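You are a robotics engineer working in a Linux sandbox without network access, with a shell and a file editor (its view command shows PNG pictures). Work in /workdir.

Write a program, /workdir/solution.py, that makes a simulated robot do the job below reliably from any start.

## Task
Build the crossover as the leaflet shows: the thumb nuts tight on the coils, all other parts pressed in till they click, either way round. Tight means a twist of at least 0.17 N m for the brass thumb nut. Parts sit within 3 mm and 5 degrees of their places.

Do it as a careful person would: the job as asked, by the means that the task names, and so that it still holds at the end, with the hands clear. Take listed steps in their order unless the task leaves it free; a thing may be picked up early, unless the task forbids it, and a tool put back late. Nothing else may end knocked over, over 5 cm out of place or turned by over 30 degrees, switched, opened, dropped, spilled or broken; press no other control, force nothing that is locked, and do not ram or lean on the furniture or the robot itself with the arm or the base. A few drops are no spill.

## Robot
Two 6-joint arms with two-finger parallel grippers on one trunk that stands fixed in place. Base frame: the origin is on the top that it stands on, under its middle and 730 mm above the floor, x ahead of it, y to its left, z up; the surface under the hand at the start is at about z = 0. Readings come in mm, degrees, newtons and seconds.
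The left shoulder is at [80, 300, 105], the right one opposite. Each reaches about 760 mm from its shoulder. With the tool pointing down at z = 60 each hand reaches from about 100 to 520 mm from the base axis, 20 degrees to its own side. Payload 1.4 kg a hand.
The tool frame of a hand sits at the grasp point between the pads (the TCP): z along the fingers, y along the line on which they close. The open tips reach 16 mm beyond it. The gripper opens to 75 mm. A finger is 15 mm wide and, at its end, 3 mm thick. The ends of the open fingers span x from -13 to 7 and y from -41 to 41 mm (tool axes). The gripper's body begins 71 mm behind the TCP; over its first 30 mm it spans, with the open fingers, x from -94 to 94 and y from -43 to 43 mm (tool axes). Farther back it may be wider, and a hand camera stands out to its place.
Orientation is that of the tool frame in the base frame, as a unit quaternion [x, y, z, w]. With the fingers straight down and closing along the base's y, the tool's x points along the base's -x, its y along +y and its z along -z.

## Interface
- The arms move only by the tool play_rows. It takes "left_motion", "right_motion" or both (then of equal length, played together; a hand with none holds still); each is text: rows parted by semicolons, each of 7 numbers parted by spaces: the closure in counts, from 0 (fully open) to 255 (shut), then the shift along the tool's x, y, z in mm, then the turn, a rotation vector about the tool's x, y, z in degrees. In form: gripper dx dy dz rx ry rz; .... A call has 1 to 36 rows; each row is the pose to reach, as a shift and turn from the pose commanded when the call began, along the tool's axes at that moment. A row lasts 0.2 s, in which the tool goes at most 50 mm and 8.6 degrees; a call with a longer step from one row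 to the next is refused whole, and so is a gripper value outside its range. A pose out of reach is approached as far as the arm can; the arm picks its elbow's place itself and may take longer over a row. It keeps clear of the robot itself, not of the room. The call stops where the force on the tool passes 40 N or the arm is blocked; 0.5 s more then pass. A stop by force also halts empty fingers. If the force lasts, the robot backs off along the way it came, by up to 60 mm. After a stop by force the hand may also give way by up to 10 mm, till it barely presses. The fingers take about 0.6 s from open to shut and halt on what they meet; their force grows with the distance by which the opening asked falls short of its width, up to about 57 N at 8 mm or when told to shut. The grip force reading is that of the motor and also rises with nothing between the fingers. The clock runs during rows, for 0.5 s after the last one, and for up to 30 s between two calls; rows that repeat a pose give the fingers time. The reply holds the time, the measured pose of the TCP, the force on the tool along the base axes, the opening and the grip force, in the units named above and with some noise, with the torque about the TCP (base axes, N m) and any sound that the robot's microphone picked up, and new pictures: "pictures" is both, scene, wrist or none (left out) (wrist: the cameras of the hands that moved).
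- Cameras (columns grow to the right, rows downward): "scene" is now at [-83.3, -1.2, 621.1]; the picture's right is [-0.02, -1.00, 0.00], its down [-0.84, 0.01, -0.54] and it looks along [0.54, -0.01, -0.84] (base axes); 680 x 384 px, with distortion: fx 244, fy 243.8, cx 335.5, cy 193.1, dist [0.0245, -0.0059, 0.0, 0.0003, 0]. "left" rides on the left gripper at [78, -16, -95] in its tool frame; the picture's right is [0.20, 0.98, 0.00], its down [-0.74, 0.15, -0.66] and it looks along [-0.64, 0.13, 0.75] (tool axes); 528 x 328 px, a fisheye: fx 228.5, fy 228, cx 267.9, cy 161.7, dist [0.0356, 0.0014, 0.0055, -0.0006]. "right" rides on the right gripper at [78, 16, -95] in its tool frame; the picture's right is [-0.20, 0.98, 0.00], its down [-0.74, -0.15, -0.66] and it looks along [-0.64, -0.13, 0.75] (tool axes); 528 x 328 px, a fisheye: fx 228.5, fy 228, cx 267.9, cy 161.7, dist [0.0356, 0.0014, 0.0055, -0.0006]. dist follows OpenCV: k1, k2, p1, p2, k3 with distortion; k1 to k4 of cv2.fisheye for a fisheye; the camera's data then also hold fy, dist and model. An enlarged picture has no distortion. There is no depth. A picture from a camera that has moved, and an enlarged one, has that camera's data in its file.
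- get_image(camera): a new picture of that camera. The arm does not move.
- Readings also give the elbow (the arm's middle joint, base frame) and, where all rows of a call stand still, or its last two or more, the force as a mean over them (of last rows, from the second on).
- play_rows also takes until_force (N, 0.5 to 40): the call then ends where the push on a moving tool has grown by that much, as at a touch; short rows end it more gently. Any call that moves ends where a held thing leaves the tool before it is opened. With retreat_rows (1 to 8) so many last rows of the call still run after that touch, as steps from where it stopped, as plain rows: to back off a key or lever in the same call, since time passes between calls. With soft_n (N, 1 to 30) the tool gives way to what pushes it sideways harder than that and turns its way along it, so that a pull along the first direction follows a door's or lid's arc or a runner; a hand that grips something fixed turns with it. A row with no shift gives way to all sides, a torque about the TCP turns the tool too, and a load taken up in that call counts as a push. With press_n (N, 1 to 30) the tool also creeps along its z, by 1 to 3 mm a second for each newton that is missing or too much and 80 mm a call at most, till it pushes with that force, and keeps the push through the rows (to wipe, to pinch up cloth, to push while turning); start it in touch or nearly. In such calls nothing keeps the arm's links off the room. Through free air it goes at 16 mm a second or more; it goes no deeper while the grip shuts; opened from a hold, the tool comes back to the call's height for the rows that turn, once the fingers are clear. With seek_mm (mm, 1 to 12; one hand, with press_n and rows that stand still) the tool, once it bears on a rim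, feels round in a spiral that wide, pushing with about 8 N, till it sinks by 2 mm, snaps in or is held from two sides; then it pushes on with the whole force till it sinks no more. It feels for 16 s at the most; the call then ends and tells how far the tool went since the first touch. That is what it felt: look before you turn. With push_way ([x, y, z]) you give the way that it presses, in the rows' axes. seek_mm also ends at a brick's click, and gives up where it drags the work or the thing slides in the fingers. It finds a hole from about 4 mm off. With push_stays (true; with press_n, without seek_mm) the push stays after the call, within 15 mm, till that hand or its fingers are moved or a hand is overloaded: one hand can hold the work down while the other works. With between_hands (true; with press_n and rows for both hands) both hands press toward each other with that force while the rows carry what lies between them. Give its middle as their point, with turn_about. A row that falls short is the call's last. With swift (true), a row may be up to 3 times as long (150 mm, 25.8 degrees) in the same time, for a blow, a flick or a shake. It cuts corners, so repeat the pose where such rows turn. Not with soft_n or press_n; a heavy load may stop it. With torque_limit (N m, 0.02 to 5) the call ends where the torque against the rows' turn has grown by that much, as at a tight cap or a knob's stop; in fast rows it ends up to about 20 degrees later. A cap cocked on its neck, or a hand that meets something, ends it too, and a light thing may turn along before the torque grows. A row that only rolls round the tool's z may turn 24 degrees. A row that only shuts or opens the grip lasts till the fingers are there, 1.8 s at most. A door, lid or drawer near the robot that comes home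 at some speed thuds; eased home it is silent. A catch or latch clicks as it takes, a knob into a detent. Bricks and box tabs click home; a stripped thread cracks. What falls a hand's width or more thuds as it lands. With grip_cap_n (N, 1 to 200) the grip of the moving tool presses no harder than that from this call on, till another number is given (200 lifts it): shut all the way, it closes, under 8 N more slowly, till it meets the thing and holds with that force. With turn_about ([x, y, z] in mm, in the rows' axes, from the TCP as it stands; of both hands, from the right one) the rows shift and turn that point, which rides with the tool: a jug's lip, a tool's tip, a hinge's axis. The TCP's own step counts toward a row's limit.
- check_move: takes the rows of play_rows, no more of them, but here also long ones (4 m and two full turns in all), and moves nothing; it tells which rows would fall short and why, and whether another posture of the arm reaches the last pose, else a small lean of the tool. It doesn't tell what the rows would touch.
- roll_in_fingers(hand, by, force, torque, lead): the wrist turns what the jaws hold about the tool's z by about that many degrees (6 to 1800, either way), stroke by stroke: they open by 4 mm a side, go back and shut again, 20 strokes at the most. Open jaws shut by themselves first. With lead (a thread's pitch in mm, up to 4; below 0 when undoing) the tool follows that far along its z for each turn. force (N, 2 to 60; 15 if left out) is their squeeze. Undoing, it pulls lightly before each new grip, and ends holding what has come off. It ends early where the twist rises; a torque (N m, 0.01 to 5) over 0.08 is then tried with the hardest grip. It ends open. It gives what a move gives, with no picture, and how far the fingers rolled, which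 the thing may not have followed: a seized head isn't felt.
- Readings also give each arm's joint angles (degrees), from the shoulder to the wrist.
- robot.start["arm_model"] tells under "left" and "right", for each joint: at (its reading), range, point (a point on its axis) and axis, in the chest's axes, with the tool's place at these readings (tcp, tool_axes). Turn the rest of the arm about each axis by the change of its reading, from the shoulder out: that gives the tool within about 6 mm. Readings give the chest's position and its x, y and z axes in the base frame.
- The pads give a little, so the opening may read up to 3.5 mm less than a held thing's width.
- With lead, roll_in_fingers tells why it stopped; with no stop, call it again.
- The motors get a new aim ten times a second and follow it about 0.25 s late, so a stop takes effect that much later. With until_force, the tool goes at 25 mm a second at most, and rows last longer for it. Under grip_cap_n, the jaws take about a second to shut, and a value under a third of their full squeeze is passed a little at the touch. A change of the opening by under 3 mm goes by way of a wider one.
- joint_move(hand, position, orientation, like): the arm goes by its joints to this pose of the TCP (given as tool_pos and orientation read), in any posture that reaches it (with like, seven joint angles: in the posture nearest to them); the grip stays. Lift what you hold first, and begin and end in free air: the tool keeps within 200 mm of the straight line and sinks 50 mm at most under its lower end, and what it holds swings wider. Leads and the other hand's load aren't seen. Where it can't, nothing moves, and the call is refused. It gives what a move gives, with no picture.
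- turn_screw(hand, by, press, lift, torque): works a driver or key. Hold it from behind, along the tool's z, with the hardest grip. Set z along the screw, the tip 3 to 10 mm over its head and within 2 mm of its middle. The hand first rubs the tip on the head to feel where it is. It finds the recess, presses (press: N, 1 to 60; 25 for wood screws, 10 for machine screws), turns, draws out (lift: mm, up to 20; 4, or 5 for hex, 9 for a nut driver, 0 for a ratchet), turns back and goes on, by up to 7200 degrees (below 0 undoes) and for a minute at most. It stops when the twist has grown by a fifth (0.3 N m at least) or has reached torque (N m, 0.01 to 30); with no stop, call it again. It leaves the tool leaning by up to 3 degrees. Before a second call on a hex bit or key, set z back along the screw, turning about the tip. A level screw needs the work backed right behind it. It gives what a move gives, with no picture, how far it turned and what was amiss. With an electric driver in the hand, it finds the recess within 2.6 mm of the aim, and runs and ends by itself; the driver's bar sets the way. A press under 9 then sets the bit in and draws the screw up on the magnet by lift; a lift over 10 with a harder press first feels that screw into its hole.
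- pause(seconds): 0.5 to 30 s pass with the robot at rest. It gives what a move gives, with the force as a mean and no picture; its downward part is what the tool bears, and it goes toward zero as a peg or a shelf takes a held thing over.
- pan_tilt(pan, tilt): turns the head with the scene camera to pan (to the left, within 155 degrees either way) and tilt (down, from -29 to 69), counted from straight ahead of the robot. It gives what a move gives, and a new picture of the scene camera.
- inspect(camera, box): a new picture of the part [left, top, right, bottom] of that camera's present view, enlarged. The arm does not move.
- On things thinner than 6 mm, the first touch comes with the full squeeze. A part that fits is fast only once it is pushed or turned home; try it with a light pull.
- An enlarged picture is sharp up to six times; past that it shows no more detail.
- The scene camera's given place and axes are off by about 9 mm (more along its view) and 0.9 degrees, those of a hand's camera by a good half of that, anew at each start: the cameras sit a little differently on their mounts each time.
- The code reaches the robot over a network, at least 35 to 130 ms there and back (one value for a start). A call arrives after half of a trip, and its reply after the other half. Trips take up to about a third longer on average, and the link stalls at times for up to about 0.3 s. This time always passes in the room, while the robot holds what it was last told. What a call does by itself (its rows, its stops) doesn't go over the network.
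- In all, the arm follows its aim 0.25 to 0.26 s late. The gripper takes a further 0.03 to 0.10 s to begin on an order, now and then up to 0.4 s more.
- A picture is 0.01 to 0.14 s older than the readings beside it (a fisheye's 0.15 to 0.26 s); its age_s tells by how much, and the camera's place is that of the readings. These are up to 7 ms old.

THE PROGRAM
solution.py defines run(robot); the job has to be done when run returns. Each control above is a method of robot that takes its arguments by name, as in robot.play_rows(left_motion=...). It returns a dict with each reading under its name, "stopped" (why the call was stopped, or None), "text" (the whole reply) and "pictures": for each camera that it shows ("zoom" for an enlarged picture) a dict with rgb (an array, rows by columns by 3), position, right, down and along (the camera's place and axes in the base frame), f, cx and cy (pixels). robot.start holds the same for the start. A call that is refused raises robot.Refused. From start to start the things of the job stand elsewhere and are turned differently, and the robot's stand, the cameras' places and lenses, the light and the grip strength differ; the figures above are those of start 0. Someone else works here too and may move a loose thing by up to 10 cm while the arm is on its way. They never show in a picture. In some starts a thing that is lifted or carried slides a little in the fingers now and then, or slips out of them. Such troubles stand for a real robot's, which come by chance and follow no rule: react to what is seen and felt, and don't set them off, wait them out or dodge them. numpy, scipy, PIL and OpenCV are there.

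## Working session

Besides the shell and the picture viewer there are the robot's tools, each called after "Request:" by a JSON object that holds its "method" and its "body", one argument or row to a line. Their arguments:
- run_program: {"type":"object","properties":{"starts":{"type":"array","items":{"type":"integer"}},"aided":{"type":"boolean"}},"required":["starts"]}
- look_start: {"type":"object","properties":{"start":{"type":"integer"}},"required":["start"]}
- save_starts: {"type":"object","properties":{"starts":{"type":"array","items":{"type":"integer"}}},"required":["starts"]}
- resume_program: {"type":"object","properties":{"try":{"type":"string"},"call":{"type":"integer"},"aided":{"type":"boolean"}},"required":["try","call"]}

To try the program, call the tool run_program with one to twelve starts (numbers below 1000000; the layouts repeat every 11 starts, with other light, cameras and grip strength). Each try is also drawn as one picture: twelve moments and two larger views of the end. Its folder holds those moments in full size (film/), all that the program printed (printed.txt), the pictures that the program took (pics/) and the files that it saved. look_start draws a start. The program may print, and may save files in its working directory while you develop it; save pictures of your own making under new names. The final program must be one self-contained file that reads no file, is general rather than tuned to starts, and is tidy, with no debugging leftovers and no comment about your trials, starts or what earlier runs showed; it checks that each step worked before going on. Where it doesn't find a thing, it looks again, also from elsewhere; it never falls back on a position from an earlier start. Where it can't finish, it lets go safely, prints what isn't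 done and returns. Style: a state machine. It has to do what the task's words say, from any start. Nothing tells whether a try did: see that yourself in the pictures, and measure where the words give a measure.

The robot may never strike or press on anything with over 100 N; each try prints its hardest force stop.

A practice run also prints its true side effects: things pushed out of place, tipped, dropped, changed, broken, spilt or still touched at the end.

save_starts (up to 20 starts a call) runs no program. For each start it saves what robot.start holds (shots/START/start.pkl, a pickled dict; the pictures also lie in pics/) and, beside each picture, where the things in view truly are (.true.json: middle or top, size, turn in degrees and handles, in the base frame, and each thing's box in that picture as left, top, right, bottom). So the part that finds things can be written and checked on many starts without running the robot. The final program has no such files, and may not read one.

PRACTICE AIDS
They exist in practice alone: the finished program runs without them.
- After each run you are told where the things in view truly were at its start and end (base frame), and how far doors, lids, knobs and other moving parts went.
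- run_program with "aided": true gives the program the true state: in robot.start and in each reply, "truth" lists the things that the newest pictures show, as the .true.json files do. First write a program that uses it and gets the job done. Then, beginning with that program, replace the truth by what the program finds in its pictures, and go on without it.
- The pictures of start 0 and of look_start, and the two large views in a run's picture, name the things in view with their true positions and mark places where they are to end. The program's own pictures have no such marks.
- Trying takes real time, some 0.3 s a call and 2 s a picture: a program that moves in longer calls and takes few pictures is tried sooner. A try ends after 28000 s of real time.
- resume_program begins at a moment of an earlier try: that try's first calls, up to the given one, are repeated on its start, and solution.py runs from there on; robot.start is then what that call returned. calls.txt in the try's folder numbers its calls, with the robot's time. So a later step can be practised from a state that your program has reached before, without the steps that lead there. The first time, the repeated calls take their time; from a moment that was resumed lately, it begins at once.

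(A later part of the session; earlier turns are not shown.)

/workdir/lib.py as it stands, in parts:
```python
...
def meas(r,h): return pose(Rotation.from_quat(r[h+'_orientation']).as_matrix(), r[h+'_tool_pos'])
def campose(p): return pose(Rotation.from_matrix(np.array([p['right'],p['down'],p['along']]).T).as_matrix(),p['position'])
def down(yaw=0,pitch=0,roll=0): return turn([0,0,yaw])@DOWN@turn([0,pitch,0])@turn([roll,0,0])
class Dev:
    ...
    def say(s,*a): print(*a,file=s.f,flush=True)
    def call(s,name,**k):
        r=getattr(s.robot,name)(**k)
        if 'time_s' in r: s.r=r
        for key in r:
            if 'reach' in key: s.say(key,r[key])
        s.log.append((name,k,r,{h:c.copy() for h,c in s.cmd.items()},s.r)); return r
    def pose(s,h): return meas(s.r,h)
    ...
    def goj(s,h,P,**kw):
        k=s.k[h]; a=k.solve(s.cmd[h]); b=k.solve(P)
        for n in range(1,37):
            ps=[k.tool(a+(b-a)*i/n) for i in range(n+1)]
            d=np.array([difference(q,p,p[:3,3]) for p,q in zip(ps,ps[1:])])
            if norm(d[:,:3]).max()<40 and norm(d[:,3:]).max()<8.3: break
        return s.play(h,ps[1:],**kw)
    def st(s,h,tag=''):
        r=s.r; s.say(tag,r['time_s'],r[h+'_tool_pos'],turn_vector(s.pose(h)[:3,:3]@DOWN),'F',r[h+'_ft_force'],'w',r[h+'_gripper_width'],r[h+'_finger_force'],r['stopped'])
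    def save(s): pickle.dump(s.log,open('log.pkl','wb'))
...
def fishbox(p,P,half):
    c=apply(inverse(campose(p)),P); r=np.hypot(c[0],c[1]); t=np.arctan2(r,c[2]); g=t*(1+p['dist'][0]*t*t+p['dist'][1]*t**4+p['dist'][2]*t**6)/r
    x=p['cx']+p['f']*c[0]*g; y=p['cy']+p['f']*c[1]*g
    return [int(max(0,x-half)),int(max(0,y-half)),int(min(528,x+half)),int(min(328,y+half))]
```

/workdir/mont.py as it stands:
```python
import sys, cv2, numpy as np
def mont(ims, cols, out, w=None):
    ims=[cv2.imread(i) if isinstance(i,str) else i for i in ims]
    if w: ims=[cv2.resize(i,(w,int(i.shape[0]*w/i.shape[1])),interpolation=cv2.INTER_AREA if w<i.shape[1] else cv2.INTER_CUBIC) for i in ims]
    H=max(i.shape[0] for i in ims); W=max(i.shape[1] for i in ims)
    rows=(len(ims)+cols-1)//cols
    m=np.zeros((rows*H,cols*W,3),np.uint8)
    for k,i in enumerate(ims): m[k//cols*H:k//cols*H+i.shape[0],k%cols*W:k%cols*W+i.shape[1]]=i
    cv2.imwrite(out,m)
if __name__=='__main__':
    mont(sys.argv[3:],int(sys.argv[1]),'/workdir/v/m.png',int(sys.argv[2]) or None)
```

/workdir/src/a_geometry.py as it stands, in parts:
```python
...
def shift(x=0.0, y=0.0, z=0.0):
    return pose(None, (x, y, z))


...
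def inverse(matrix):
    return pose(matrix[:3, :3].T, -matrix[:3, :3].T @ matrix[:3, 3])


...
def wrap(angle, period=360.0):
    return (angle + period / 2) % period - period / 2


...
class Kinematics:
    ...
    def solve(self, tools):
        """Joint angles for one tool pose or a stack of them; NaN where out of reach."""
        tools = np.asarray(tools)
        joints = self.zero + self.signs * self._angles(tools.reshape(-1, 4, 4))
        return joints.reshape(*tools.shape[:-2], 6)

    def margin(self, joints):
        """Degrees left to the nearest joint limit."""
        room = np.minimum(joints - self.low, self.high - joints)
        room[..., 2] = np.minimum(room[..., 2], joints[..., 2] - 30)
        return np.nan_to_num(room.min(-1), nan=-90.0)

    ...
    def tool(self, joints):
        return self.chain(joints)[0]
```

```bash
cd /workdir; cat > solution.py <<'EOF'
import sys; sys.path.insert(0,'/workdir')
from lib import *
def run(robot):
    d=Dev(robot); p0=robot.start['pictures']
    for h in HANDS: d.cmd[h]=d.pose(h)
    seen=set(); info=[]
    for t in robot.start['truth']:
        if 'board' in t['name']: continue
        key=(t['name'],t['tilt']>45)
        if t['tilt']<45 and (key in seen or 'centre' in t and robot.start['truth'][0]['centre'][0]!=439): continue
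        seen.add(key)
        c=np.array(t['centre']); h='left' if c[1]>0 else 'right'; k=d.k[h]; best=None
        for yaw in range(-180,180,15):
            P=pose(down(yaw),[c[0],c[1],85])@shift(15,0,0); m=k.margin(k.solve(P))
            sc=min(m,8)-0.05*abs(wrap(yaw-t['yaw']-30,180))
            if best is None or sc>best[0]: best=(sc,P)
        P=best[1]
        d.goj(h,shift(0,0,15)@P); d.goj(h,P)
        pic=dict(p0[h]); M=d.pose(h)@inverse(meas(robot.start,h))@campose(p0[h])
        pic.update(position=M[:3,3],right=M[:3,0],down=M[:3,1],along=M[:3,2])
        r=d.call('inspect',camera=h,box=fishbox(pic,c,58))
        cv2.imwrite(f"part_{len(info)}.png",r['pictures']['zoom']['rgb'][:,:,::-1]); info.append(t); d.say(t)
        d.goj(h,shift(0,0,15)@P)
    d.save()
EOF
```

```text
(no output)
```

Request:
{"method": "run_program", "body": {
  "starts": [0,6,7,10],
  "aided": true
}}

```text
start 0: the program crashed; ended at 31 s after 32 calls; force stops 0; side effects: none; picture: runs/006_start0/film.png
truly, at the start (base frame, mm): large copper coil middle [439.0, 339.0, 26.0], turned 177.0 degrees; medium copper coil middle [209.0, 220.0, 24.0], turned -47.0 degrees; small copper coil middle [195.0, 306.0, 22.0], turned -26.0 degrees; brass thumb nut middle [339.0, 392.0, 21.0], turned -101.0 degrees; brass thumb nut middle [177.0, 25.0, 10.0], turned -119.0 degrees; brass thumb nut middle [484.0, 120.0, 21.0], turned -150.0 degrees; ceramic resistor middle [330.0, -224.0, 20.0], turned -116.0 degrees; ceramic resistor middle [256.0, -291.0, 20.0], turned -137.0 degrees; green terminal block middle [227.0, 68.0, 21.0], turned -5.0 degrees; green terminal block middle [396.0, -250.0, 21.0], turned 93.0 degrees; orange blade fuse middle [195.0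, -229.0, 22.0], turned -110.0 degrees; yellow can capacitor middle [478.0, -97.0, 34.0], turned 41.0 degrees; blue can capacitor middle [558.0, -261.0, 20.0], turned 65.0 degrees; red can capacitor middle [493.0, -226.0, 29.0], turned 13.0 degrees; black can capacitor middle [323.0, -125.0, 26.0], turned 7.0 degrees; circuit board middle [357.0, 65.0, 38.0], turned -90.0 degrees
truly, at the end (base frame, mm): large copper coil middle [439.0, 339.0, 26.0], turned 177.0 degrees; medium copper coil middle [209.0, 220.0, 24.0], turned -47.0 degrees; small copper coil middle [195.0, 306.0, 22.0], turned -26.0 degrees; brass thumb nut middle [339.0, 392.0, 21.0], turned -101.0 degrees; brass thumb nut middle [177.0, 25.0, 10.0], turned -119.0 degrees; brass thumb nut middle [484.0, 120.0, 21.0], turned -150.0 degrees; ceramic resistor middle [330.0, -224.0, 20.0], turned -116.0 degrees; ceramic resistor middle [256.0, -291.0, 20.0], turned -137.0 degrees; green terminal block middle [227.0, 68.0, 21.0], turned -5.0 degrees; green terminal block middle [396.0, -250.0, 21.0], turned 93.0 degrees; orange blade fuse middle [195.0, -229.0, 22.0], turned -110.0 degrees; yellow can capacitor middle [478.0, -97.0, 34.0], turned 41.0 degrees; blue can capacitor middle [558.0, -261.0, 20.0], turned 65.0 degrees; red can capacitor middle [493.0, -226.0, 29.0], turned 13.0 degrees; black can capacitor middle [323.0, -125.0, 26.0], turned 7.0 degrees; circuit board middle [357.0, 65.0, 38.0], turned -90.0 degrees
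truly, parts that move: cable reeler crank turns from 0 (shut) to 360 (open) degrees: 0 at the start, 0 to 0 on the way, 0 at the end
  r = _umath_linalg.det(a, signature=signature)
Traceback (most recent call last):
  File "solution.py", line 18, in run
    d.goj(h,shift(0,0,15)@P); d.goj(h,P)
    ~~~~~^^^^^^^^^^^^^^^^^^^
  File "/workdir/lib.py", line 29, in goj
    d=np.array([difference(q,p,p[:3,3]) for p,q in zip(ps,ps[1:])])
                ~~~~~~~~~~^^^^^^^^^^^^^
  File "/workdir/src/a_geometry.py", line 85, in difference
    return np.r_[apply(delta, pivot) - pivot, turn_vector(delta)]
                                              ~~~~~~~~~~~^^^^^^^
  File "/workdir/src/a_geometry.py", line 40, in turn_vector
    return Rotation.from_matrix(rotation[:3, :3]).as_rotvec(degrees=True)
           ~~~~~~~~~~~~~~~~~~~~^^^^^^^^^^^^^^^^^^
  File "scipy/spatial/transform/_rotation.pyx", line 1159, in scipy.spatial.transform._rotation.Rotation.from_matrix
numpy.linalg.LinAlgError: SVD did not converge

start 6: the program crashed; ended at 0 s after 0 calls; force stops 0; side effects: none; picture: runs/006_start6/film.png
truly, at the start (base frame, mm): large copper coil middle [194.0, 241.0, 26.0], turned 16.0 degrees; medium copper coil middle [451.0, 395.0, 24.0], turned 25.0 degrees; small copper coil middle [486.0, 198.0, 22.0], turned 158.0 degrees; brass thumb nut middle [313.0, 384.0, 21.0], turned 18.0 degrees; brass thumb nut middle [242.0, 75.0, 21.0], turned 66.0 degrees; brass thumb nut middle [155.0, 87.0, 10.0], turned 27.0 degrees; ceramic resistor middle [547.0, -172.0, 9.0], turned 20.0 degrees; ceramic resistor middle [180.0, -15.0, 16.0], turned -101.0 degrees; green terminal block middle [296.0, -333.0, 8.0], turned 45.0 degrees; green terminal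 block middle [140.0, -219.0, 10.0], turned 134.0 degrees; orange blade fuse middle [197.0, -239.0, 22.0], turned -78.0 degrees; yellow can capacitor middle [443.0, -254.0, 34.0], turned -164.0 degrees; blue can capacitor middle [569.0, -263.0, 20.0], turned 127.0 degrees; red can capacitor middle [359.0, -187.0, 29.0], turned -54.0 degrees; black can capacitor middle [268.0, -247.0, 26.0], turned 43.0 degrees; circuit board middle [357.0, 65.0, 38.0], turned -90.0 degrees
truly, at the end (base frame, mm): large copper coil middle [194.0, 241.0, 26.0], turned 16.0 degrees; medium copper coil middle [451.0, 395.0, 24.0], turned 25.0 degrees; small copper coil middle [486.0, 198.0, 22.0], turned 158.0 degrees; brass thumb nut middle [313.0, 384.0, 21.0], turned 18.0 degrees; brass thumb nut middle [242.0, 75.0, 21.0], turned 66.0 degrees; brass thumb nut middle [155.0, 87.0, 10.0], turned 27.0 degrees; ceramic resistor middle [547.0, -172.0, 9.0], turned 20.0 degrees; ceramic resistor middle [180.0, -15.0, 16.0], turned -101.0 degrees; green terminal block middle [296.0, -333.0, 8.0], turned 45.0 degrees; green terminal block middle [140.0, -219.0, 10.0], turned 134.0 degrees; orange blade fuse middle [197.0, -239.0, 22.0], turned -78.0 degrees; yellow can capacitor middle [443.0, -254.0, 34.0], turned -164.0 degrees; blue can capacitor middle [569.0, -263.0, 20.0], turned 127.0 degrees; red can capacitor middle [359.0, -187.0, 29.0], turned -54.0 degrees; black can capacitor middle [268.0, -247.0, 26.0], turned 43.0 degrees; circuit board middle [357.0, 65.0, 38.0], turned -90.0 degrees
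  r = _umath_linalg.det(a, signature=signature)
Traceback (most recent call last):
  File "solution.py", line 18, in run
    d.goj(h,shift(0,0,15)@P); d.goj(h,P)
    ~~~~~^^^^^^^^^^^^^^^^^^^
  File "/workdir/lib.py", line 29, in goj
    d=np.array([difference(q,p,p[:3,3]) for p,q in zip(ps,ps[1:])])
                ~~~~~~~~~~^^^^^^^^^^^^^
  File "/workdir/src/a_geometry.py", line 85, in difference
    return np.r_[apply(delta, pivot) - pivot, turn_vector(delta)]
                                              ~~~~~~~~~~~^^^^^^^
  File "/workdir/src/a_geometry.py", line 40, in turn_vector
    return Rotation.from_matrix(rotation[:3, :3]).as_rotvec(degrees=True)
           ~~~~~~~~~~~~~~~~~~~~^^^^^^^^^^^^^^^^^^
  File "scipy/spatial/transform/_rotation.pyx", line 1159, in scipy.spatial.transform._rotation.Rotation.from_matrix
numpy.linalg.LinAlgError: SVD did not converge

start 7: the program crashed; ended at 0 s after 0 calls; force stops 0; side effects: none; picture: runs/006_start7/film.png
truly, at the start (base frame, mm): large copper coil middle [379.0, 412.0, 26.0], turned -30.0 degrees; medium copper coil middle [483.0, 133.0, 24.0], turned 78.0 degrees; small copper coil middle [492.0, 259.0, 22.0], turned -133.0 degrees; brass thumb nut middle [215.0, 146.0, 21.0], turned -9.0 degrees; brass thumb nut middle [567.0, 323.0, 10.0], turned 83.0 degrees; brass thumb nut middle [221.0, 336.0, 21.0], turned -22.0 degrees; ceramic resistor middle [481.0, -233.0, 20.0], turned 59.0 degrees; ceramic resistor middle [481.0, -172.0, 20.0], turned 31.0 degrees; green terminal block middle [163.0, 120.0, 10.0], turned 176.0 degrees; green terminal block middle [230.0, -7.0, 21.0], turned 86.0 degrees; orange blade fuse middle [174.0, -194.0, 5.0], turned 143.0 degrees;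 yellow can capacitor middle [477.0, -65.0, 34.0], turned -53.0 degrees; blue can capacitor middle [393.0, -263.0, 31.0], turned -122.0 degrees; red can capacitor middle [550.0, -270.0, 18.0], turned -174.0 degrees; black can capacitor middle [158.0, -73.0, 15.0], turned 113.0 degrees; circuit board middle [357.0, 65.0, 38.0], turned -90.0 degrees
truly, at the end (base frame, mm): large copper coil middle [379.0, 412.0, 26.0], turned -30.0 degrees; medium copper coil middle [483.0, 133.0, 24.0], turned 78.0 degrees; small copper coil middle [492.0, 259.0, 22.0], turned -133.0 degrees; brass thumb nut middle [215.0, 146.0, 21.0], turned -9.0 degrees; brass thumb nut middle [567.0, 323.0, 10.0], turned 83.0 degrees; brass thumb nut middle [221.0, 336.0, 21.0], turned -22.0 degrees; ceramic resistor middle [481.0, -233.0, 20.0], turned 59.0 degrees; ceramic resistor middle [481.0, -172.0, 20.0], turned 31.0 degrees; green terminal block middle [163.0, 120.0, 10.0], turned 176.0 degrees; green terminal block middle [230.0, -7.0, 21.0], turned 86.0 degrees; orange blade fuse middle [174.0, -194.0, 5.0], turned 143.0 degrees; yellow can capacitor middle [477.0, -65.0, 34.0], turned -53.0 degrees; blue can capacitor middle [393.0, -263.0, 31.0], turned -122.0 degrees; red can capacitor middle [550.0, -270.0, 18.0], turned -174.0 degrees; black can capacitor middle [158.0, -73.0, 15.0], turned 113.0 degrees; circuit board middle [357.0, 65.0, 38.0], turned -90.0 degrees
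  r = _umath_linalg.det(a, signature=signature)
Traceback (most recent call last):
  File "solution.py", line 18, in run
    d.goj(h,shift(0,0,15)@P); d.goj(h,P)
    ~~~~~^^^^^^^^^^^^^^^^^^^
  File "/workdir/lib.py", line 29, in goj
    d=np.array([difference(q,p,p[:3,3]) for p,q in zip(ps,ps[1:])])
                ~~~~~~~~~~^^^^^^^^^^^^^
  File "/workdir/src/a_geometry.py", line 85, in difference
    return np.r_[apply(delta, pivot) - pivot, turn_vector(delta)]
                                              ~~~~~~~~~~~^^^^^^^
  File "/workdir/src/a_geometry.py", line 40, in turn_vector
    return Rotation.from_matrix(rotation[:3, :3]).as_rotvec(degrees=True)
           ~~~~~~~~~~~~~~~~~~~~^^^^^^^^^^^^^^^^^^
  File "scipy/spatial/transform/_rotation.pyx", line 1159, in scipy.spatial.transform._rotation.Rotation.from_matrix
numpy.linalg.LinAlgError: SVD did not converge

start 10: the program ran to its end; ended at 8 s after 8 calls; force stops 0; side effects: none; picture: runs/006_start10/film.png
truly, at the start (base frame, mm): large copper coil middle [214.0, 365.0, 26.0], turned 75.0 degrees; medium copper coil middle [489.0, 343.0, 24.0], turned -114.0 degrees; small copper coil middle [500.0, 116.0, 22.0], turned 76.0 degrees; brass thumb nut middle [202.0, 120.0, 21.0], turned 22.0 degrees; brass thumb nut middle [221.0, 254.0, 21.0], turned -144.0 degrees; brass thumb nut middle [306.0, 299.0, 21.0], turned 117.0 degrees; ceramic resistor middle [144.0, -237.0, 9.0], turned -179.0 degrees; ceramic resistor middle [187.0, -53.0, 18.0], turned -90.0 degrees; green terminal block middle [161.0, 48.0, 10.0], turned -16.0 degrees; green terminal block middle [218.0, -334.0, 8.0], turned -162.0 degrees; orange blade fuse middle [153.0, -105.0, 11.0], turned -17.0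 degrees; yellow can capacitor middle [325.0, -126.0, 34.0], turned 152.0 degrees; blue can capacitor middle [542.0, -215.0, 15.0], turned 89.0 degrees; red can capacitor middle [289.0, -336.0, 18.0], turned -157.0 degrees; black can capacitor middle [454.0, -299.0, 26.0], turned -35.0 degrees; circuit board middle [357.0, 65.0, 38.0], turned -90.0 degrees
truly, at the end (base frame, mm): large copper coil middle [214.0, 365.0, 26.0], turned 75.0 degrees; medium copper coil middle [489.0, 343.0, 24.0], turned -114.0 degrees; small copper coil middle [500.0, 116.0, 22.0], turned 76.0 degrees; brass thumb nut middle [202.0, 120.0, 21.0], turned 22.0 degrees; brass thumb nut middle [221.0, 254.0, 21.0], turned -144.0 degrees; brass thumb nut middle [306.0, 299.0, 21.0], turned 117.0 degrees; ceramic resistor middle [144.0, -237.0, 9.0], turned -179.0 degrees; ceramic resistor middle [187.0, -53.0, 18.0], turned -90.0 degrees; green terminal block middle [161.0, 48.0, 10.0], turned -16.0 degrees; green terminal block middle [218.0, -334.0, 8.0], turned -162.0 degrees; orange blade fuse middle [153.0, -105.0, 11.0], turned -17.0 degrees; yellow can capacitor middle [325.0, -126.0, 34.0], turned 152.0 degrees; blue can capacitor middle [542.0, -215.0, 15.0], turned 89.0 degrees; red can capacitor middle [289.0, -336.0, 18.0], turned -157.0 degrees; black can capacitor middle [454.0, -299.0, 26.0], turned -35.0 degrees; circuit board middle [357.0, 65.0, 38.0], turned -90.0 degrees
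```

```bash
cd /workdir; ls runs/006*/part*; python3 mont.py 4 400 runs/006_start0/part_?.png runs/006_start0/part_??.png runs/006_start6/part_*.png runs/006_start7/part_*.png runs/006_start10/part_*.png
```

```text
runs/006_start0/part_0.png
runs/006_start0/part_1.png
runs/006_start0/part_2.png
runs/006_start0/part_3.png
runs/006_start0/part_4.png
runs/006_start0/part_5.png
runs/006_start0/part_6.png
runs/006_start0/part_7.png
runs/006_start10/part_0.png
runs/006_start10/part_1.png[ WARN:0@0.073] global loadsave.cpp:275 findDecoder imread_('runs/006_start0/part_??.png'): can't open/read file: check file path/integrity
[ WARN:0@0.073] global loadsave.cpp:275 findDecoder imread_('runs/006_start6/part_*.png'): can't open/read file: check file path/integrity
[ WARN:0@0.073] global loadsave.cpp:275 findDecoder imread_('runs/006_start7/part_*.png'): can't open/read file: check file path/integrity
Traceback (most recent call last):
  File "/workdir/mont.py", line 11, in <module>
    mont(sys.argv[3:],int(sys.argv[1]),'/workdir/v/m.png',int(sys.argv[2]) or None)
    ~~~~^^^^^^^^^^^^^^^^^^^^^^^^^^^^^^^^^^^^^^^^^^^^^^^^^^^^^^^^^^^^^^^^^^^^^^^^^^^
  File "/workdir/mont.py", line 4, in mont
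    if w: ims=[cv2.resize(i,(w,int(i.shape[0]*w/i.shape[1])),interpolation=cv2.INTER_AREA if w<i.shape[1] else cv2.INTER_CUBIC) for i in ims]
                                   ^^^^^^^
AttributeError: 'NoneType' object has no attribute 'shape'
```

View /workdir/v/m.png

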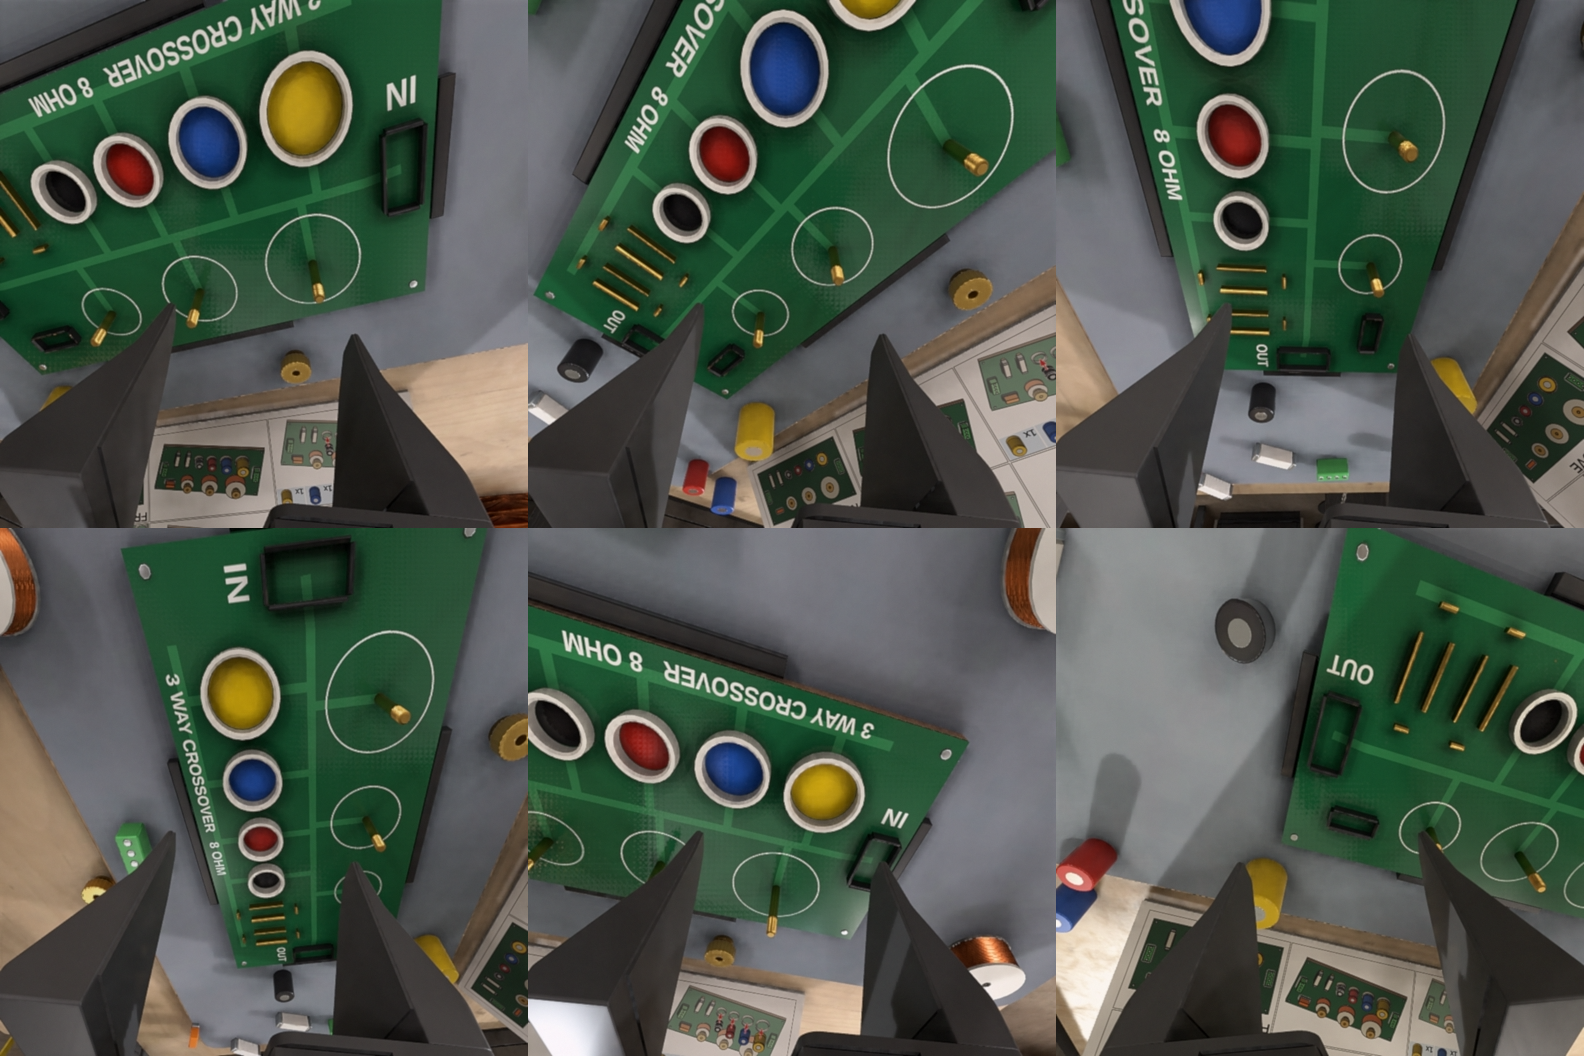

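```bash
cd /workdir; python3 - <<'EOF'
s=open('solution.py').read()
s=s.replace("for yaw in range(-180,180,15):\n            P=pose(down(yaw),[c[0],c[1],85])@shift(15,0,0); m=k.margin(k.solve(P))","for yaw,pt in itertools.product(range(-180,180,15),(0,15,30)):\n            P=pose(down(yaw,-pt),c)@shift(25,0,-70); m=min(k.margin(k.solve(P)),k.margin(k.solve(shift(0,0,15)@P)))")
s=s.replace("sc=min(m,8)-","sc=min(m,8)-pt*.1-")
s=s.replace("if t['tilt']<45 and (key","if t['tilt']<45 and ('capac' not in t['name'] or key")
open('solution.py','w').write(s)
EOF
```

```text
(no output)
```

Request:
{"method": "run_program", "body": {
  "starts": [0,6,7],
  "aided": true
}}

```text
start 0: the program ran to its end; ended at 15 s after 16 calls; force stops 0; side effects: none; picture: runs/007_start0/film.png
truly, at the start (base frame, mm): large copper coil middle [439.0, 339.0, 26.0], turned 177.0 degrees; medium copper coil middle [209.0, 220.0, 24.0], turned -47.0 degrees; small copper coil middle [195.0, 306.0, 22.0], turned -26.0 degrees; brass thumb nut middle [339.0, 392.0, 21.0], turned -101.0 degrees; brass thumb nut middle [177.0, 25.0, 10.0], turned -119.0 degrees; brass thumb nut middle [484.0, 120.0, 21.0], turned -150.0 degrees; ceramic resistor middle [330.0, -224.0, 20.0], turned -116.0 degrees; ceramic resistor middle [256.0, -291.0, 20.0], turned -137.0 degrees; green terminal block middle [227.0, 68.0, 21.0], turned -5.0 degrees; green terminal block middle [396.0, -250.0, 21.0], turned 93.0 degrees; orange blade fuse middle [195.0, -229.0, 22.0], turned -110.0 degrees; yellow can capacitor middle [478.0, -97.0, 34.0], turned 41.0 degrees; blue can capacitor middle [558.0, -261.0, 20.0], turned 65.0 degrees; red can capacitor middle [493.0, -226.0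, 29.0], turned 13.0 degrees; black can capacitor middle [323.0, -125.0, 26.0], turned 7.0 degrees; circuit board middle [357.0, 65.0, 38.0], turned -90.0 degrees
truly, at the end (base frame, mm): large copper coil middle [439.0, 339.0, 26.0], turned 177.0 degrees; medium copper coil middle [209.0, 220.0, 24.0], turned -47.0 degrees; small copper coil middle [195.0, 306.0, 22.0], turned -26.0 degrees; brass thumb nut middle [339.0, 392.0, 21.0], turned -101.0 degrees; brass thumb nut middle [177.0, 25.0, 10.0], turned -119.0 degrees; brass thumb nut middle [484.0, 120.0, 21.0], turned -150.0 degrees; ceramic resistor middle [330.0, -224.0, 20.0], turned -116.0 degrees; ceramic resistor middle [256.0, -291.0, 20.0], turned -137.0 degrees; green terminal block middle [227.0, 68.0, 21.0], turned -5.0 degrees; green terminal block middle [396.0, -250.0, 21.0], turned 93.0 degrees; orange blade fuse middle [195.0, -229.0, 22.0], turned -110.0 degrees; yellow can capacitor middle [478.0, -97.0, 34.0], turned 41.0 degrees; blue can capacitor middle [558.0, -261.0, 20.0], turned 65.0 degrees; red can capacitor middle [493.0, -226.0, 29.0], turned 13.0 degrees; black can capacitor middle [323.0, -125.0, 26.0], turned 7.0 degrees; circuit board middle [357.0, 65.0, 38.0], turned -90.0 degrees

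start 6: the program ran to its end; ended at 10 s after 8 calls; force stops 0; side effects: none; picture: runs/007_start6/film.png
truly, at the start (base frame, mm): large copper coil middle [194.0, 241.0, 26.0], turned 16.0 degrees; medium copper coil middle [451.0, 395.0, 24.0], turned 25.0 degrees; small copper coil middle [486.0, 198.0, 22.0], turned 158.0 degrees; brass thumb nut middle [313.0, 384.0, 21.0], turned 18.0 degrees; brass thumb nut middle [242.0, 75.0, 21.0], turned 66.0 degrees; brass thumb nut middle [155.0, 87.0, 10.0], turned 27.0 degrees; ceramic resistor middle [547.0, -172.0, 9.0], turned 20.0 degrees; ceramic resistor middle [180.0, -15.0, 16.0], turned -101.0 degrees; green terminal block middle [296.0, -333.0, 8.0], turned 45.0 degrees; green terminal block middle [140.0, -219.0, 10.0], turned 134.0 degrees; orange blade fuse middle [197.0, -239.0, 22.0], turned -78.0 degrees; yellow can capacitor middle [443.0, -254.0, 34.0], turned -164.0 degrees; blue can capacitor middle [569.0, -263.0, 20.0], turned 127.0 degrees; red can capacitor middle [359.0, -187.0, 29.0], turned -54.0 degrees; black can capacitor middle [268.0, -247.0, 26.0], turned 43.0 degrees; circuit board middle [357.0, 65.0, 38.0], turned -90.0 degrees
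truly, at the end (base frame, mm): large copper coil middle [194.0, 241.0, 26.0], turned 16.0 degrees; medium copper coil middle [451.0, 395.0, 24.0], turned 25.0 degrees; small copper coil middle [486.0, 198.0, 22.0], turned 158.0 degrees; brass thumb nut middle [313.0, 384.0, 21.0], turned 18.0 degrees; brass thumb nut middle [242.0, 75.0, 21.0], turned 66.0 degrees; brass thumb nut middle [155.0, 87.0, 10.0], turned 27.0 degrees; ceramic resistor middle [547.0, -172.0, 9.0], turned 20.0 degrees; ceramic resistor middle [180.0, -15.0, 16.0], turned -101.0 degrees; green terminal block middle [296.0, -333.0, 8.0], turned 45.0 degrees; green terminal block middle [140.0, -219.0, 10.0], turned 134.0 degrees; orange blade fuse middle [197.0, -239.0, 22.0], turned -78.0 degrees; yellow can capacitor middle [443.0, -254.0, 34.0], turned -164.0 degrees; blue can capacitor middle [569.0, -263.0, 20.0], turned 127.0 degrees; red can capacitor middle [359.0, -187.0, 29.0], turned -54.0 degrees; black can capacitor middle [268.0, -247.0, 26.0], turned 43.0 degrees; circuit board middle [357.0, 65.0, 38.0], turned -90.0 degrees

start 7: the program ran to its end; ended at 8 s after 8 calls; force stops 0; side effects: none; picture: runs/007_start7/film.png
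truly, at the start (base frame, mm): large copper coil middle [379.0, 412.0, 26.0], turned -30.0 degrees; medium copper coil middle [483.0, 133.0, 24.0], turned 78.0 degrees; small copper coil middle [492.0, 259.0, 22.0], turned -133.0 degrees; brass thumb nut middle [215.0, 146.0, 21.0], turned -9.0 degrees; brass thumb nut middle [567.0, 323.0, 10.0], turned 83.0 degrees; brass thumb nut middle [221.0, 336.0, 21.0], turned -22.0 degrees; ceramic resistor middle [481.0, -233.0, 20.0], turned 59.0 degrees; ceramic resistor middle [481.0, -172.0, 20.0], turned 31.0 degrees; green terminal block middle [163.0, 120.0, 10.0], turned 176.0 degrees; green terminal block middle [230.0, -7.0, 21.0], turned 86.0 degrees; orange blade fuse middle [174.0, -194.0, 5.0], turned 143.0 degrees; yellow can capacitor middle [477.0, -65.0, 34.0], turned -53.0 degrees; blue can capacitor middle [393.0, -263.0, 31.0], turned -122.0 degrees; red can capacitor middle [550.0, -270.0, 18.0], turned -174.0 degrees; black can capacitor middle [158.0, -73.0, 15.0], turned 113.0 degrees; circuit board middle [357.0, 65.0, 38.0], turned -90.0 degrees
truly, at the end (base frame, mm): large copper coil middle [379.0, 412.0, 26.0], turned -30.0 degrees; medium copper coil middle [483.0, 133.0, 24.0], turned 78.0 degrees; small copper coil middle [492.0, 259.0, 22.0], turned -133.0 degrees; brass thumb nut middle [215.0, 146.0, 21.0], turned -9.0 degrees; brass thumb nut middle [567.0, 323.0, 10.0], turned 83.0 degrees; brass thumb nut middle [221.0, 336.0, 21.0], turned -22.0 degrees; ceramic resistor middle [481.0, -233.0, 20.0], turned 59.0 degrees; ceramic resistor middle [481.0, -172.0, 20.0], turned 31.0 degrees; green terminal block middle [163.0, 120.0, 10.0], turned 176.0 degrees; green terminal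 block middle [230.0, -7.0, 21.0], turned 86.0 degrees; orange blade fuse middle [174.0, -194.0, 5.0], turned 143.0 degrees; yellow can capacitor middle [477.0, -65.0, 34.0], turned -53.0 degrees; blue can capacitor middle [393.0, -263.0, 31.0], turned -122.0 degrees; red can capacitor middle [550.0, -270.0, 18.0], turned -174.0 degrees; black can capacitor middle [158.0, -73.0, 15.0], turned 113.0 degrees; crossover leaflet middle [649.0, 43.0, 133.0], turned -93.0 degrees
```

```bash
cd /workdir; python3 mont.py 5 380 runs/006_start0/part_[0-6].png runs/007_start*/part_*.png  runs/006_start10/part_*.png
```

```text
(no output)
```

View /workdir/v/m.png

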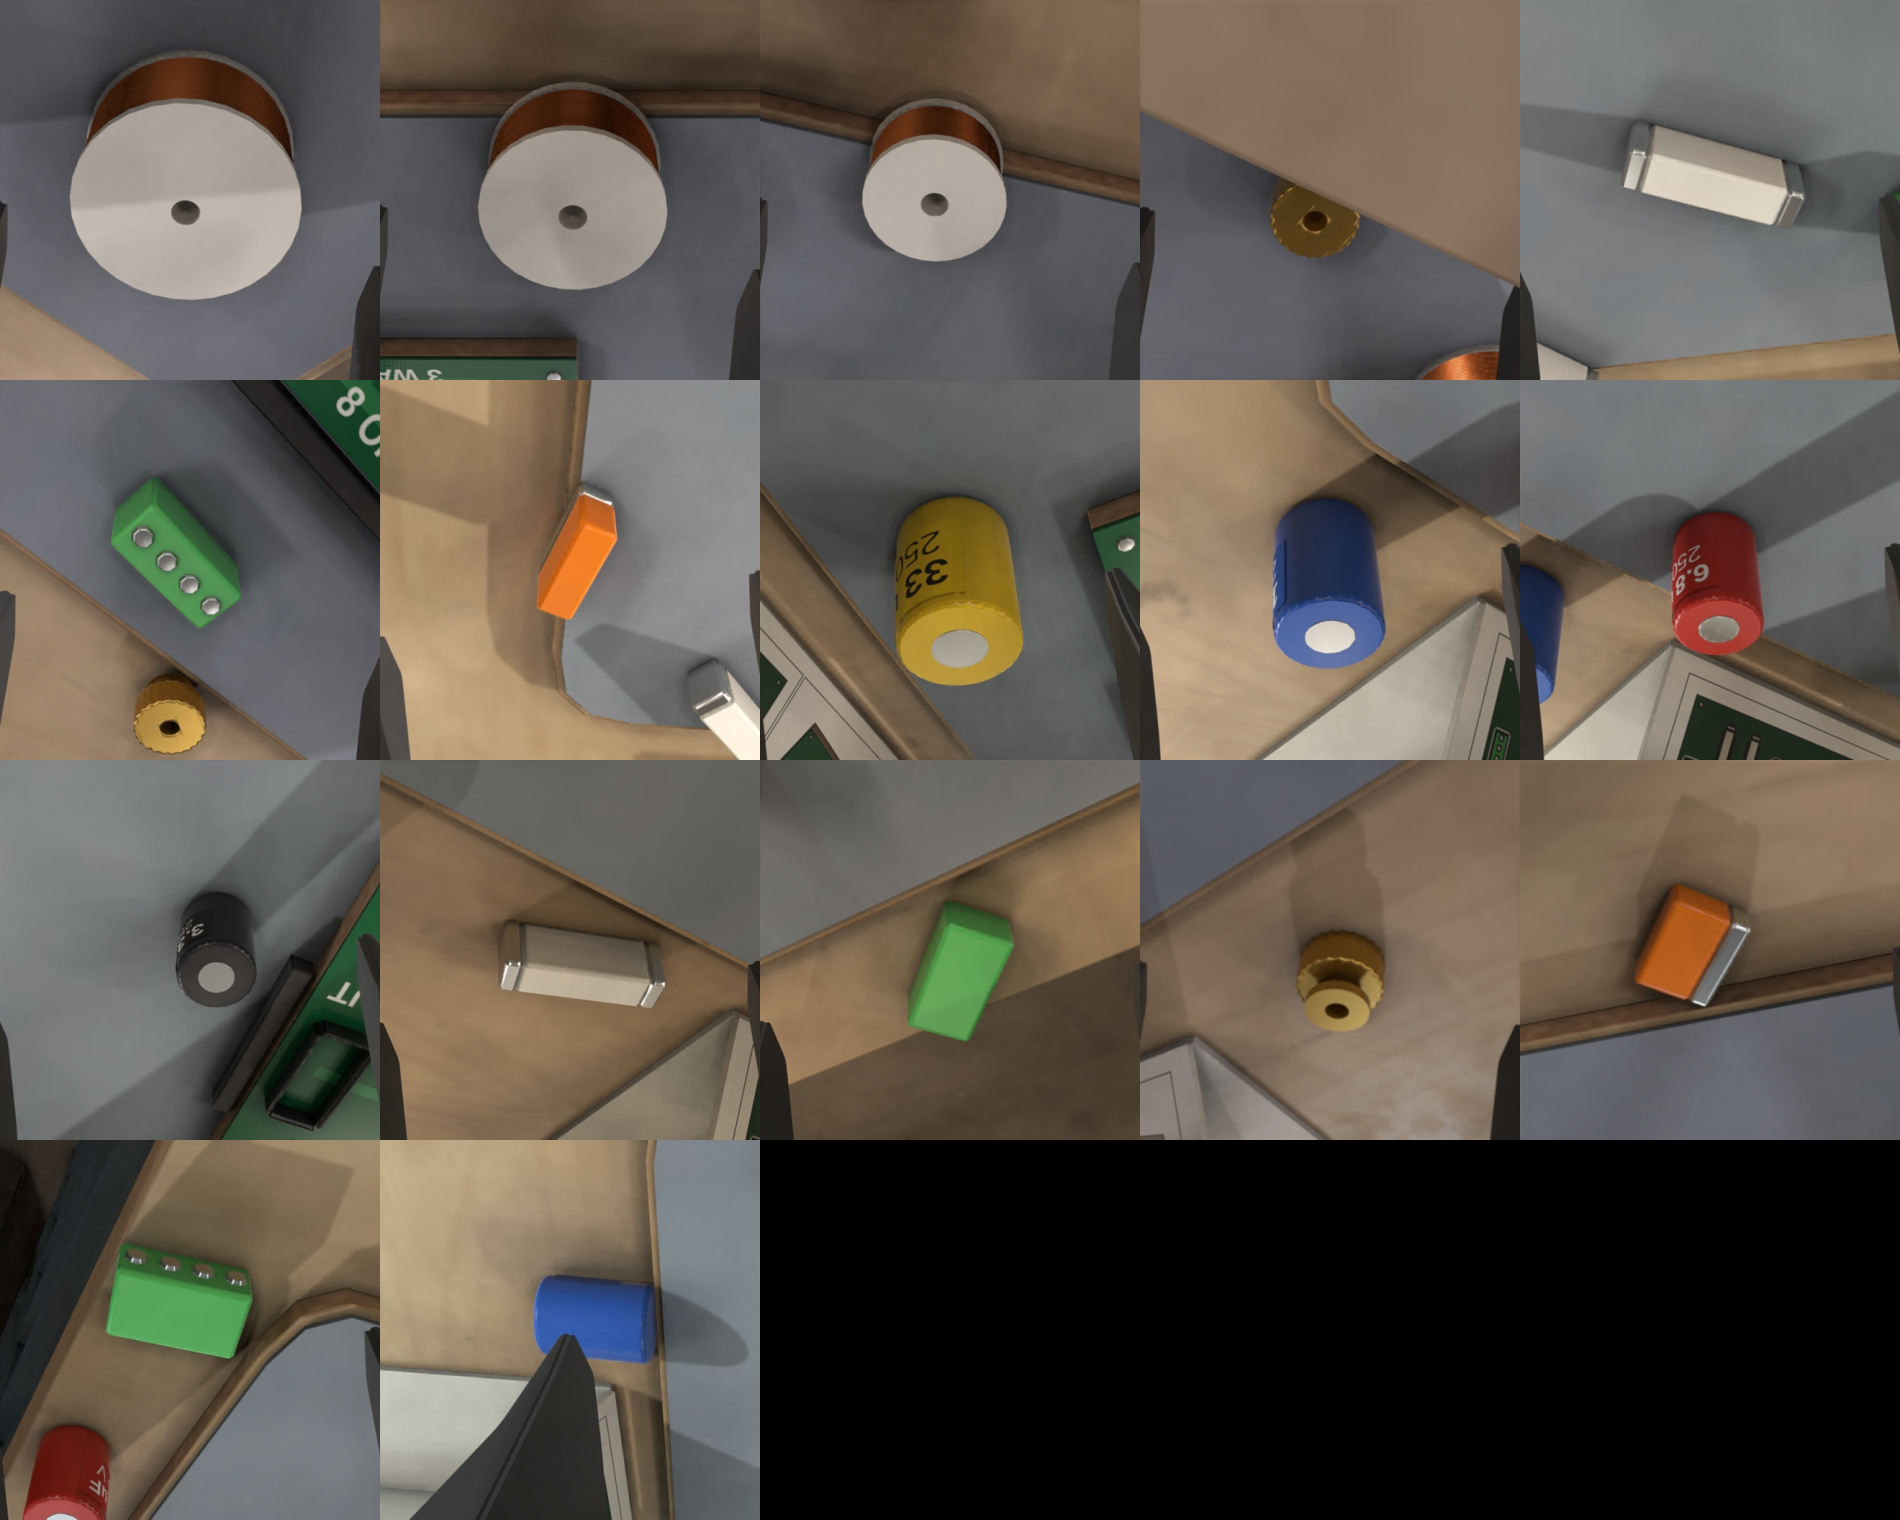

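```bash
cd /workdir; cat > solution.py <<'EOF'
import sys; sys.path.insert(0,'/workdir')
from lib import *
def run(robot):
    d=Dev(robot); T={}
    for h in HANDS: d.cmd[h]=d.pose(h)
    def note(r):
        for t in r.get('truth',[]): T[t['name']]=t
    for h,sg in (('left',1),('right',-1)):
        k=d.k[h]; d.goj(h,k.tool(np.array([0,-40,100,50,90,0.])))
        d.st(h); note(d.call('inspect',camera=h,box=[120,0,410,260]))
    for pan,tilt in ((45,45),(0,45),(-45,45)):
        note(d.call('pan_tilt',pan=pan,tilt=tilt))
        d.call('inspect',camera='scene',box=[160,90,520,294])
    k=d.k['left']
    for q in ([-25,-30,100,50,90,0.],[30,-30,100,50,120,0.],[30,-30,100,50,60,0.]):
        d.goj('left',k.tool(np.array(q))); d.st('left'); note(d.call('inspect',camera='left',box=[120,0,410,260]))
    for t in T.values():
        if not any(w in t['name'] for w in ('coil','nut','capac','resis','termin','fuse')): d.say(t)
    d.save()
EOF
```

```text
(no output)
```

Request:
{"method": "run_program", "body": {
  "starts": [0],
  "aided": true
}}

```text
start 0: the program ran to its end; ended at 16 s after 16 calls; force stops 0; side effects: none; picture: runs/008_start0/film.png
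truly, at the start (base frame, mm): large copper coil middle [439.0, 339.0, 26.0], turned 177.0 degrees; medium copper coil middle [209.0, 220.0, 24.0], turned -47.0 degrees; small copper coil middle [195.0, 306.0, 22.0], turned -26.0 degrees; brass thumb nut middle [339.0, 392.0, 21.0], turned -101.0 degrees; brass thumb nut middle [177.0, 25.0, 10.0], turned -119.0 degrees; brass thumb nut middle [484.0, 120.0, 21.0], turned -150.0 degrees; ceramic resistor middle [330.0, -224.0, 20.0], turned -116.0 degrees; ceramic resistor middle [256.0, -291.0, 20.0], turned -137.0 degrees; green terminal block middle [227.0, 68.0, 21.0], turned -5.0 degrees; green terminal block middle [396.0, -250.0, 21.0], turned 93.0 degrees; orange blade fuse middle [195.0, -229.0, 22.0], turned -110.0 degrees; yellow can capacitor middle [478.0, -97.0, 34.0], turned 41.0 degrees; blue can capacitor middle [558.0, -261.0, 20.0], turned 65.0 degrees; red can capacitor middle [493.0, -226.0, 29.0], turned 13.0 degrees; black can capacitor middle [323.0, -125.0, 26.0], turned 7.0 degrees; circuit board middle [357.0, 65.0, 38.0], turned -90.0 degrees
truly, at the end (base frame, mm): large copper coil middle [439.0, 339.0, 26.0], turned 177.0 degrees; brass thumb nut middle [339.0, 392.0, 21.0], turned -101.0 degrees; brass thumb nut middle [177.0, 25.0, 10.0], turned -119.0 degrees; brass thumb nut middle [484.0, 120.0, 21.0], turned -150.0 degrees; ceramic resistor middle [330.0, -224.0, 20.0], turned -116.0 degrees; ceramic resistor middle [256.0, -291.0, 20.0], turned -137.0 degrees; green terminal block middle [227.0, 68.0, 21.0], turned -5.0 degrees; green terminal block middle [396.0, -250.0, 21.0], turned 93.0 degrees; orange blade fuse middle [195.0, -229.0, 22.0], turned -110.0 degrees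; yellow can capacitor middle [478.0, -97.0, 34.0], turned 41.0 degrees; blue can capacitor middle [558.0, -261.0, 20.0], turned 65.0 degrees; red can capacitor middle [493.0, -226.0, 29.0], turned 13.0 degrees; black can capacitor middle [323.0, -125.0, 26.0], turned 7.0 degrees; circuit board middle [357.0, 65.0, 38.0], turned -90.0 degrees; crossover kit board middle [357.0, 65.0, 10.0], turned -90.0 degrees
truly, parts that move: flight case left latch turns from 0 (shut) to 70 (open) degrees: 0 at the start, 0 to 0 on the way, 0 at the end; cable reeler crank turns from 0 (shut) to 360 (open) degrees: 0 at the start, 0 to 0 on the way, 0 at the end
```

```bash
cd /workdir; cat runs/008_start0/log.txt; python3 mont.py 3 560 runs/008_start0/pics/*zoom.png
```

```text
 2.5 [305.9, 303.2, 360.4] [  0.12 -69.8    0.24] F [-0.4, 1.7, 2.4] w 74.9 0.0 None
 5.0 [301.7, -300.0, 360.0] [ -0.24 -70.05   0.12] F [0.3, -1.9, 0.1] w 75.2 0.0 None
 11.8 [318.1, 416.5, 315.9] [ 12.81 -59.1   22.36] F [0.8, -1.3, 1.1] w 74.9 0.1 None
 13.6 [331.8, 239.3, 327.9] [ 10.89 -63.42 -11.13] F [0.7, 1.4, 1.5] w 74.9 0.0 None
 16.1 [248.6, 97.2, 326.8] [-42.3  -50.74 -42.18] F [-1.2, 0.5, -3.6] w 74.9 0.1 None
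{'name': 'flight case left latch', 'centre': [488.0, -617.0, -15.0], 'handles': [[472.0, -620.0, -30.0]], 'moves': 'turns', 'axis': [-1.0, 0.0, 0.0], 'pivot': [495.0, -620.0, -30.0], 'now': 0.0, 'shut_open': [0.0, 70.0]}
{'name': 'cable reeler crank', 'centre': [306.0, 680.0, 312.0], 'handles': [[438.0, 680.0, 385.0]], 'moves': 'turns', 'axis': [-1.0, 0.0, 0.0], 'pivot': [300.0, 680.0, 310.0], 'now': 0.0, 'shut_open': [0.0, 360.0]}
{'name': 'circuit board', 'centre': [357.0, 65.0, 38.0], 'size': [310.0, 160.0, 53.0], 'yaw': -90.0, 'tilt': 0, 'foot_top_z': [11.0, 64.0]}
{'name': 'crossover kit board', 'centre': [357.0, 65.0, 10.0], 'size': [740.0, 330.0, 19.0], 'yaw': -90.0, 'tilt': 0, 'foot_top_z': [0.0, 19.0]}
```

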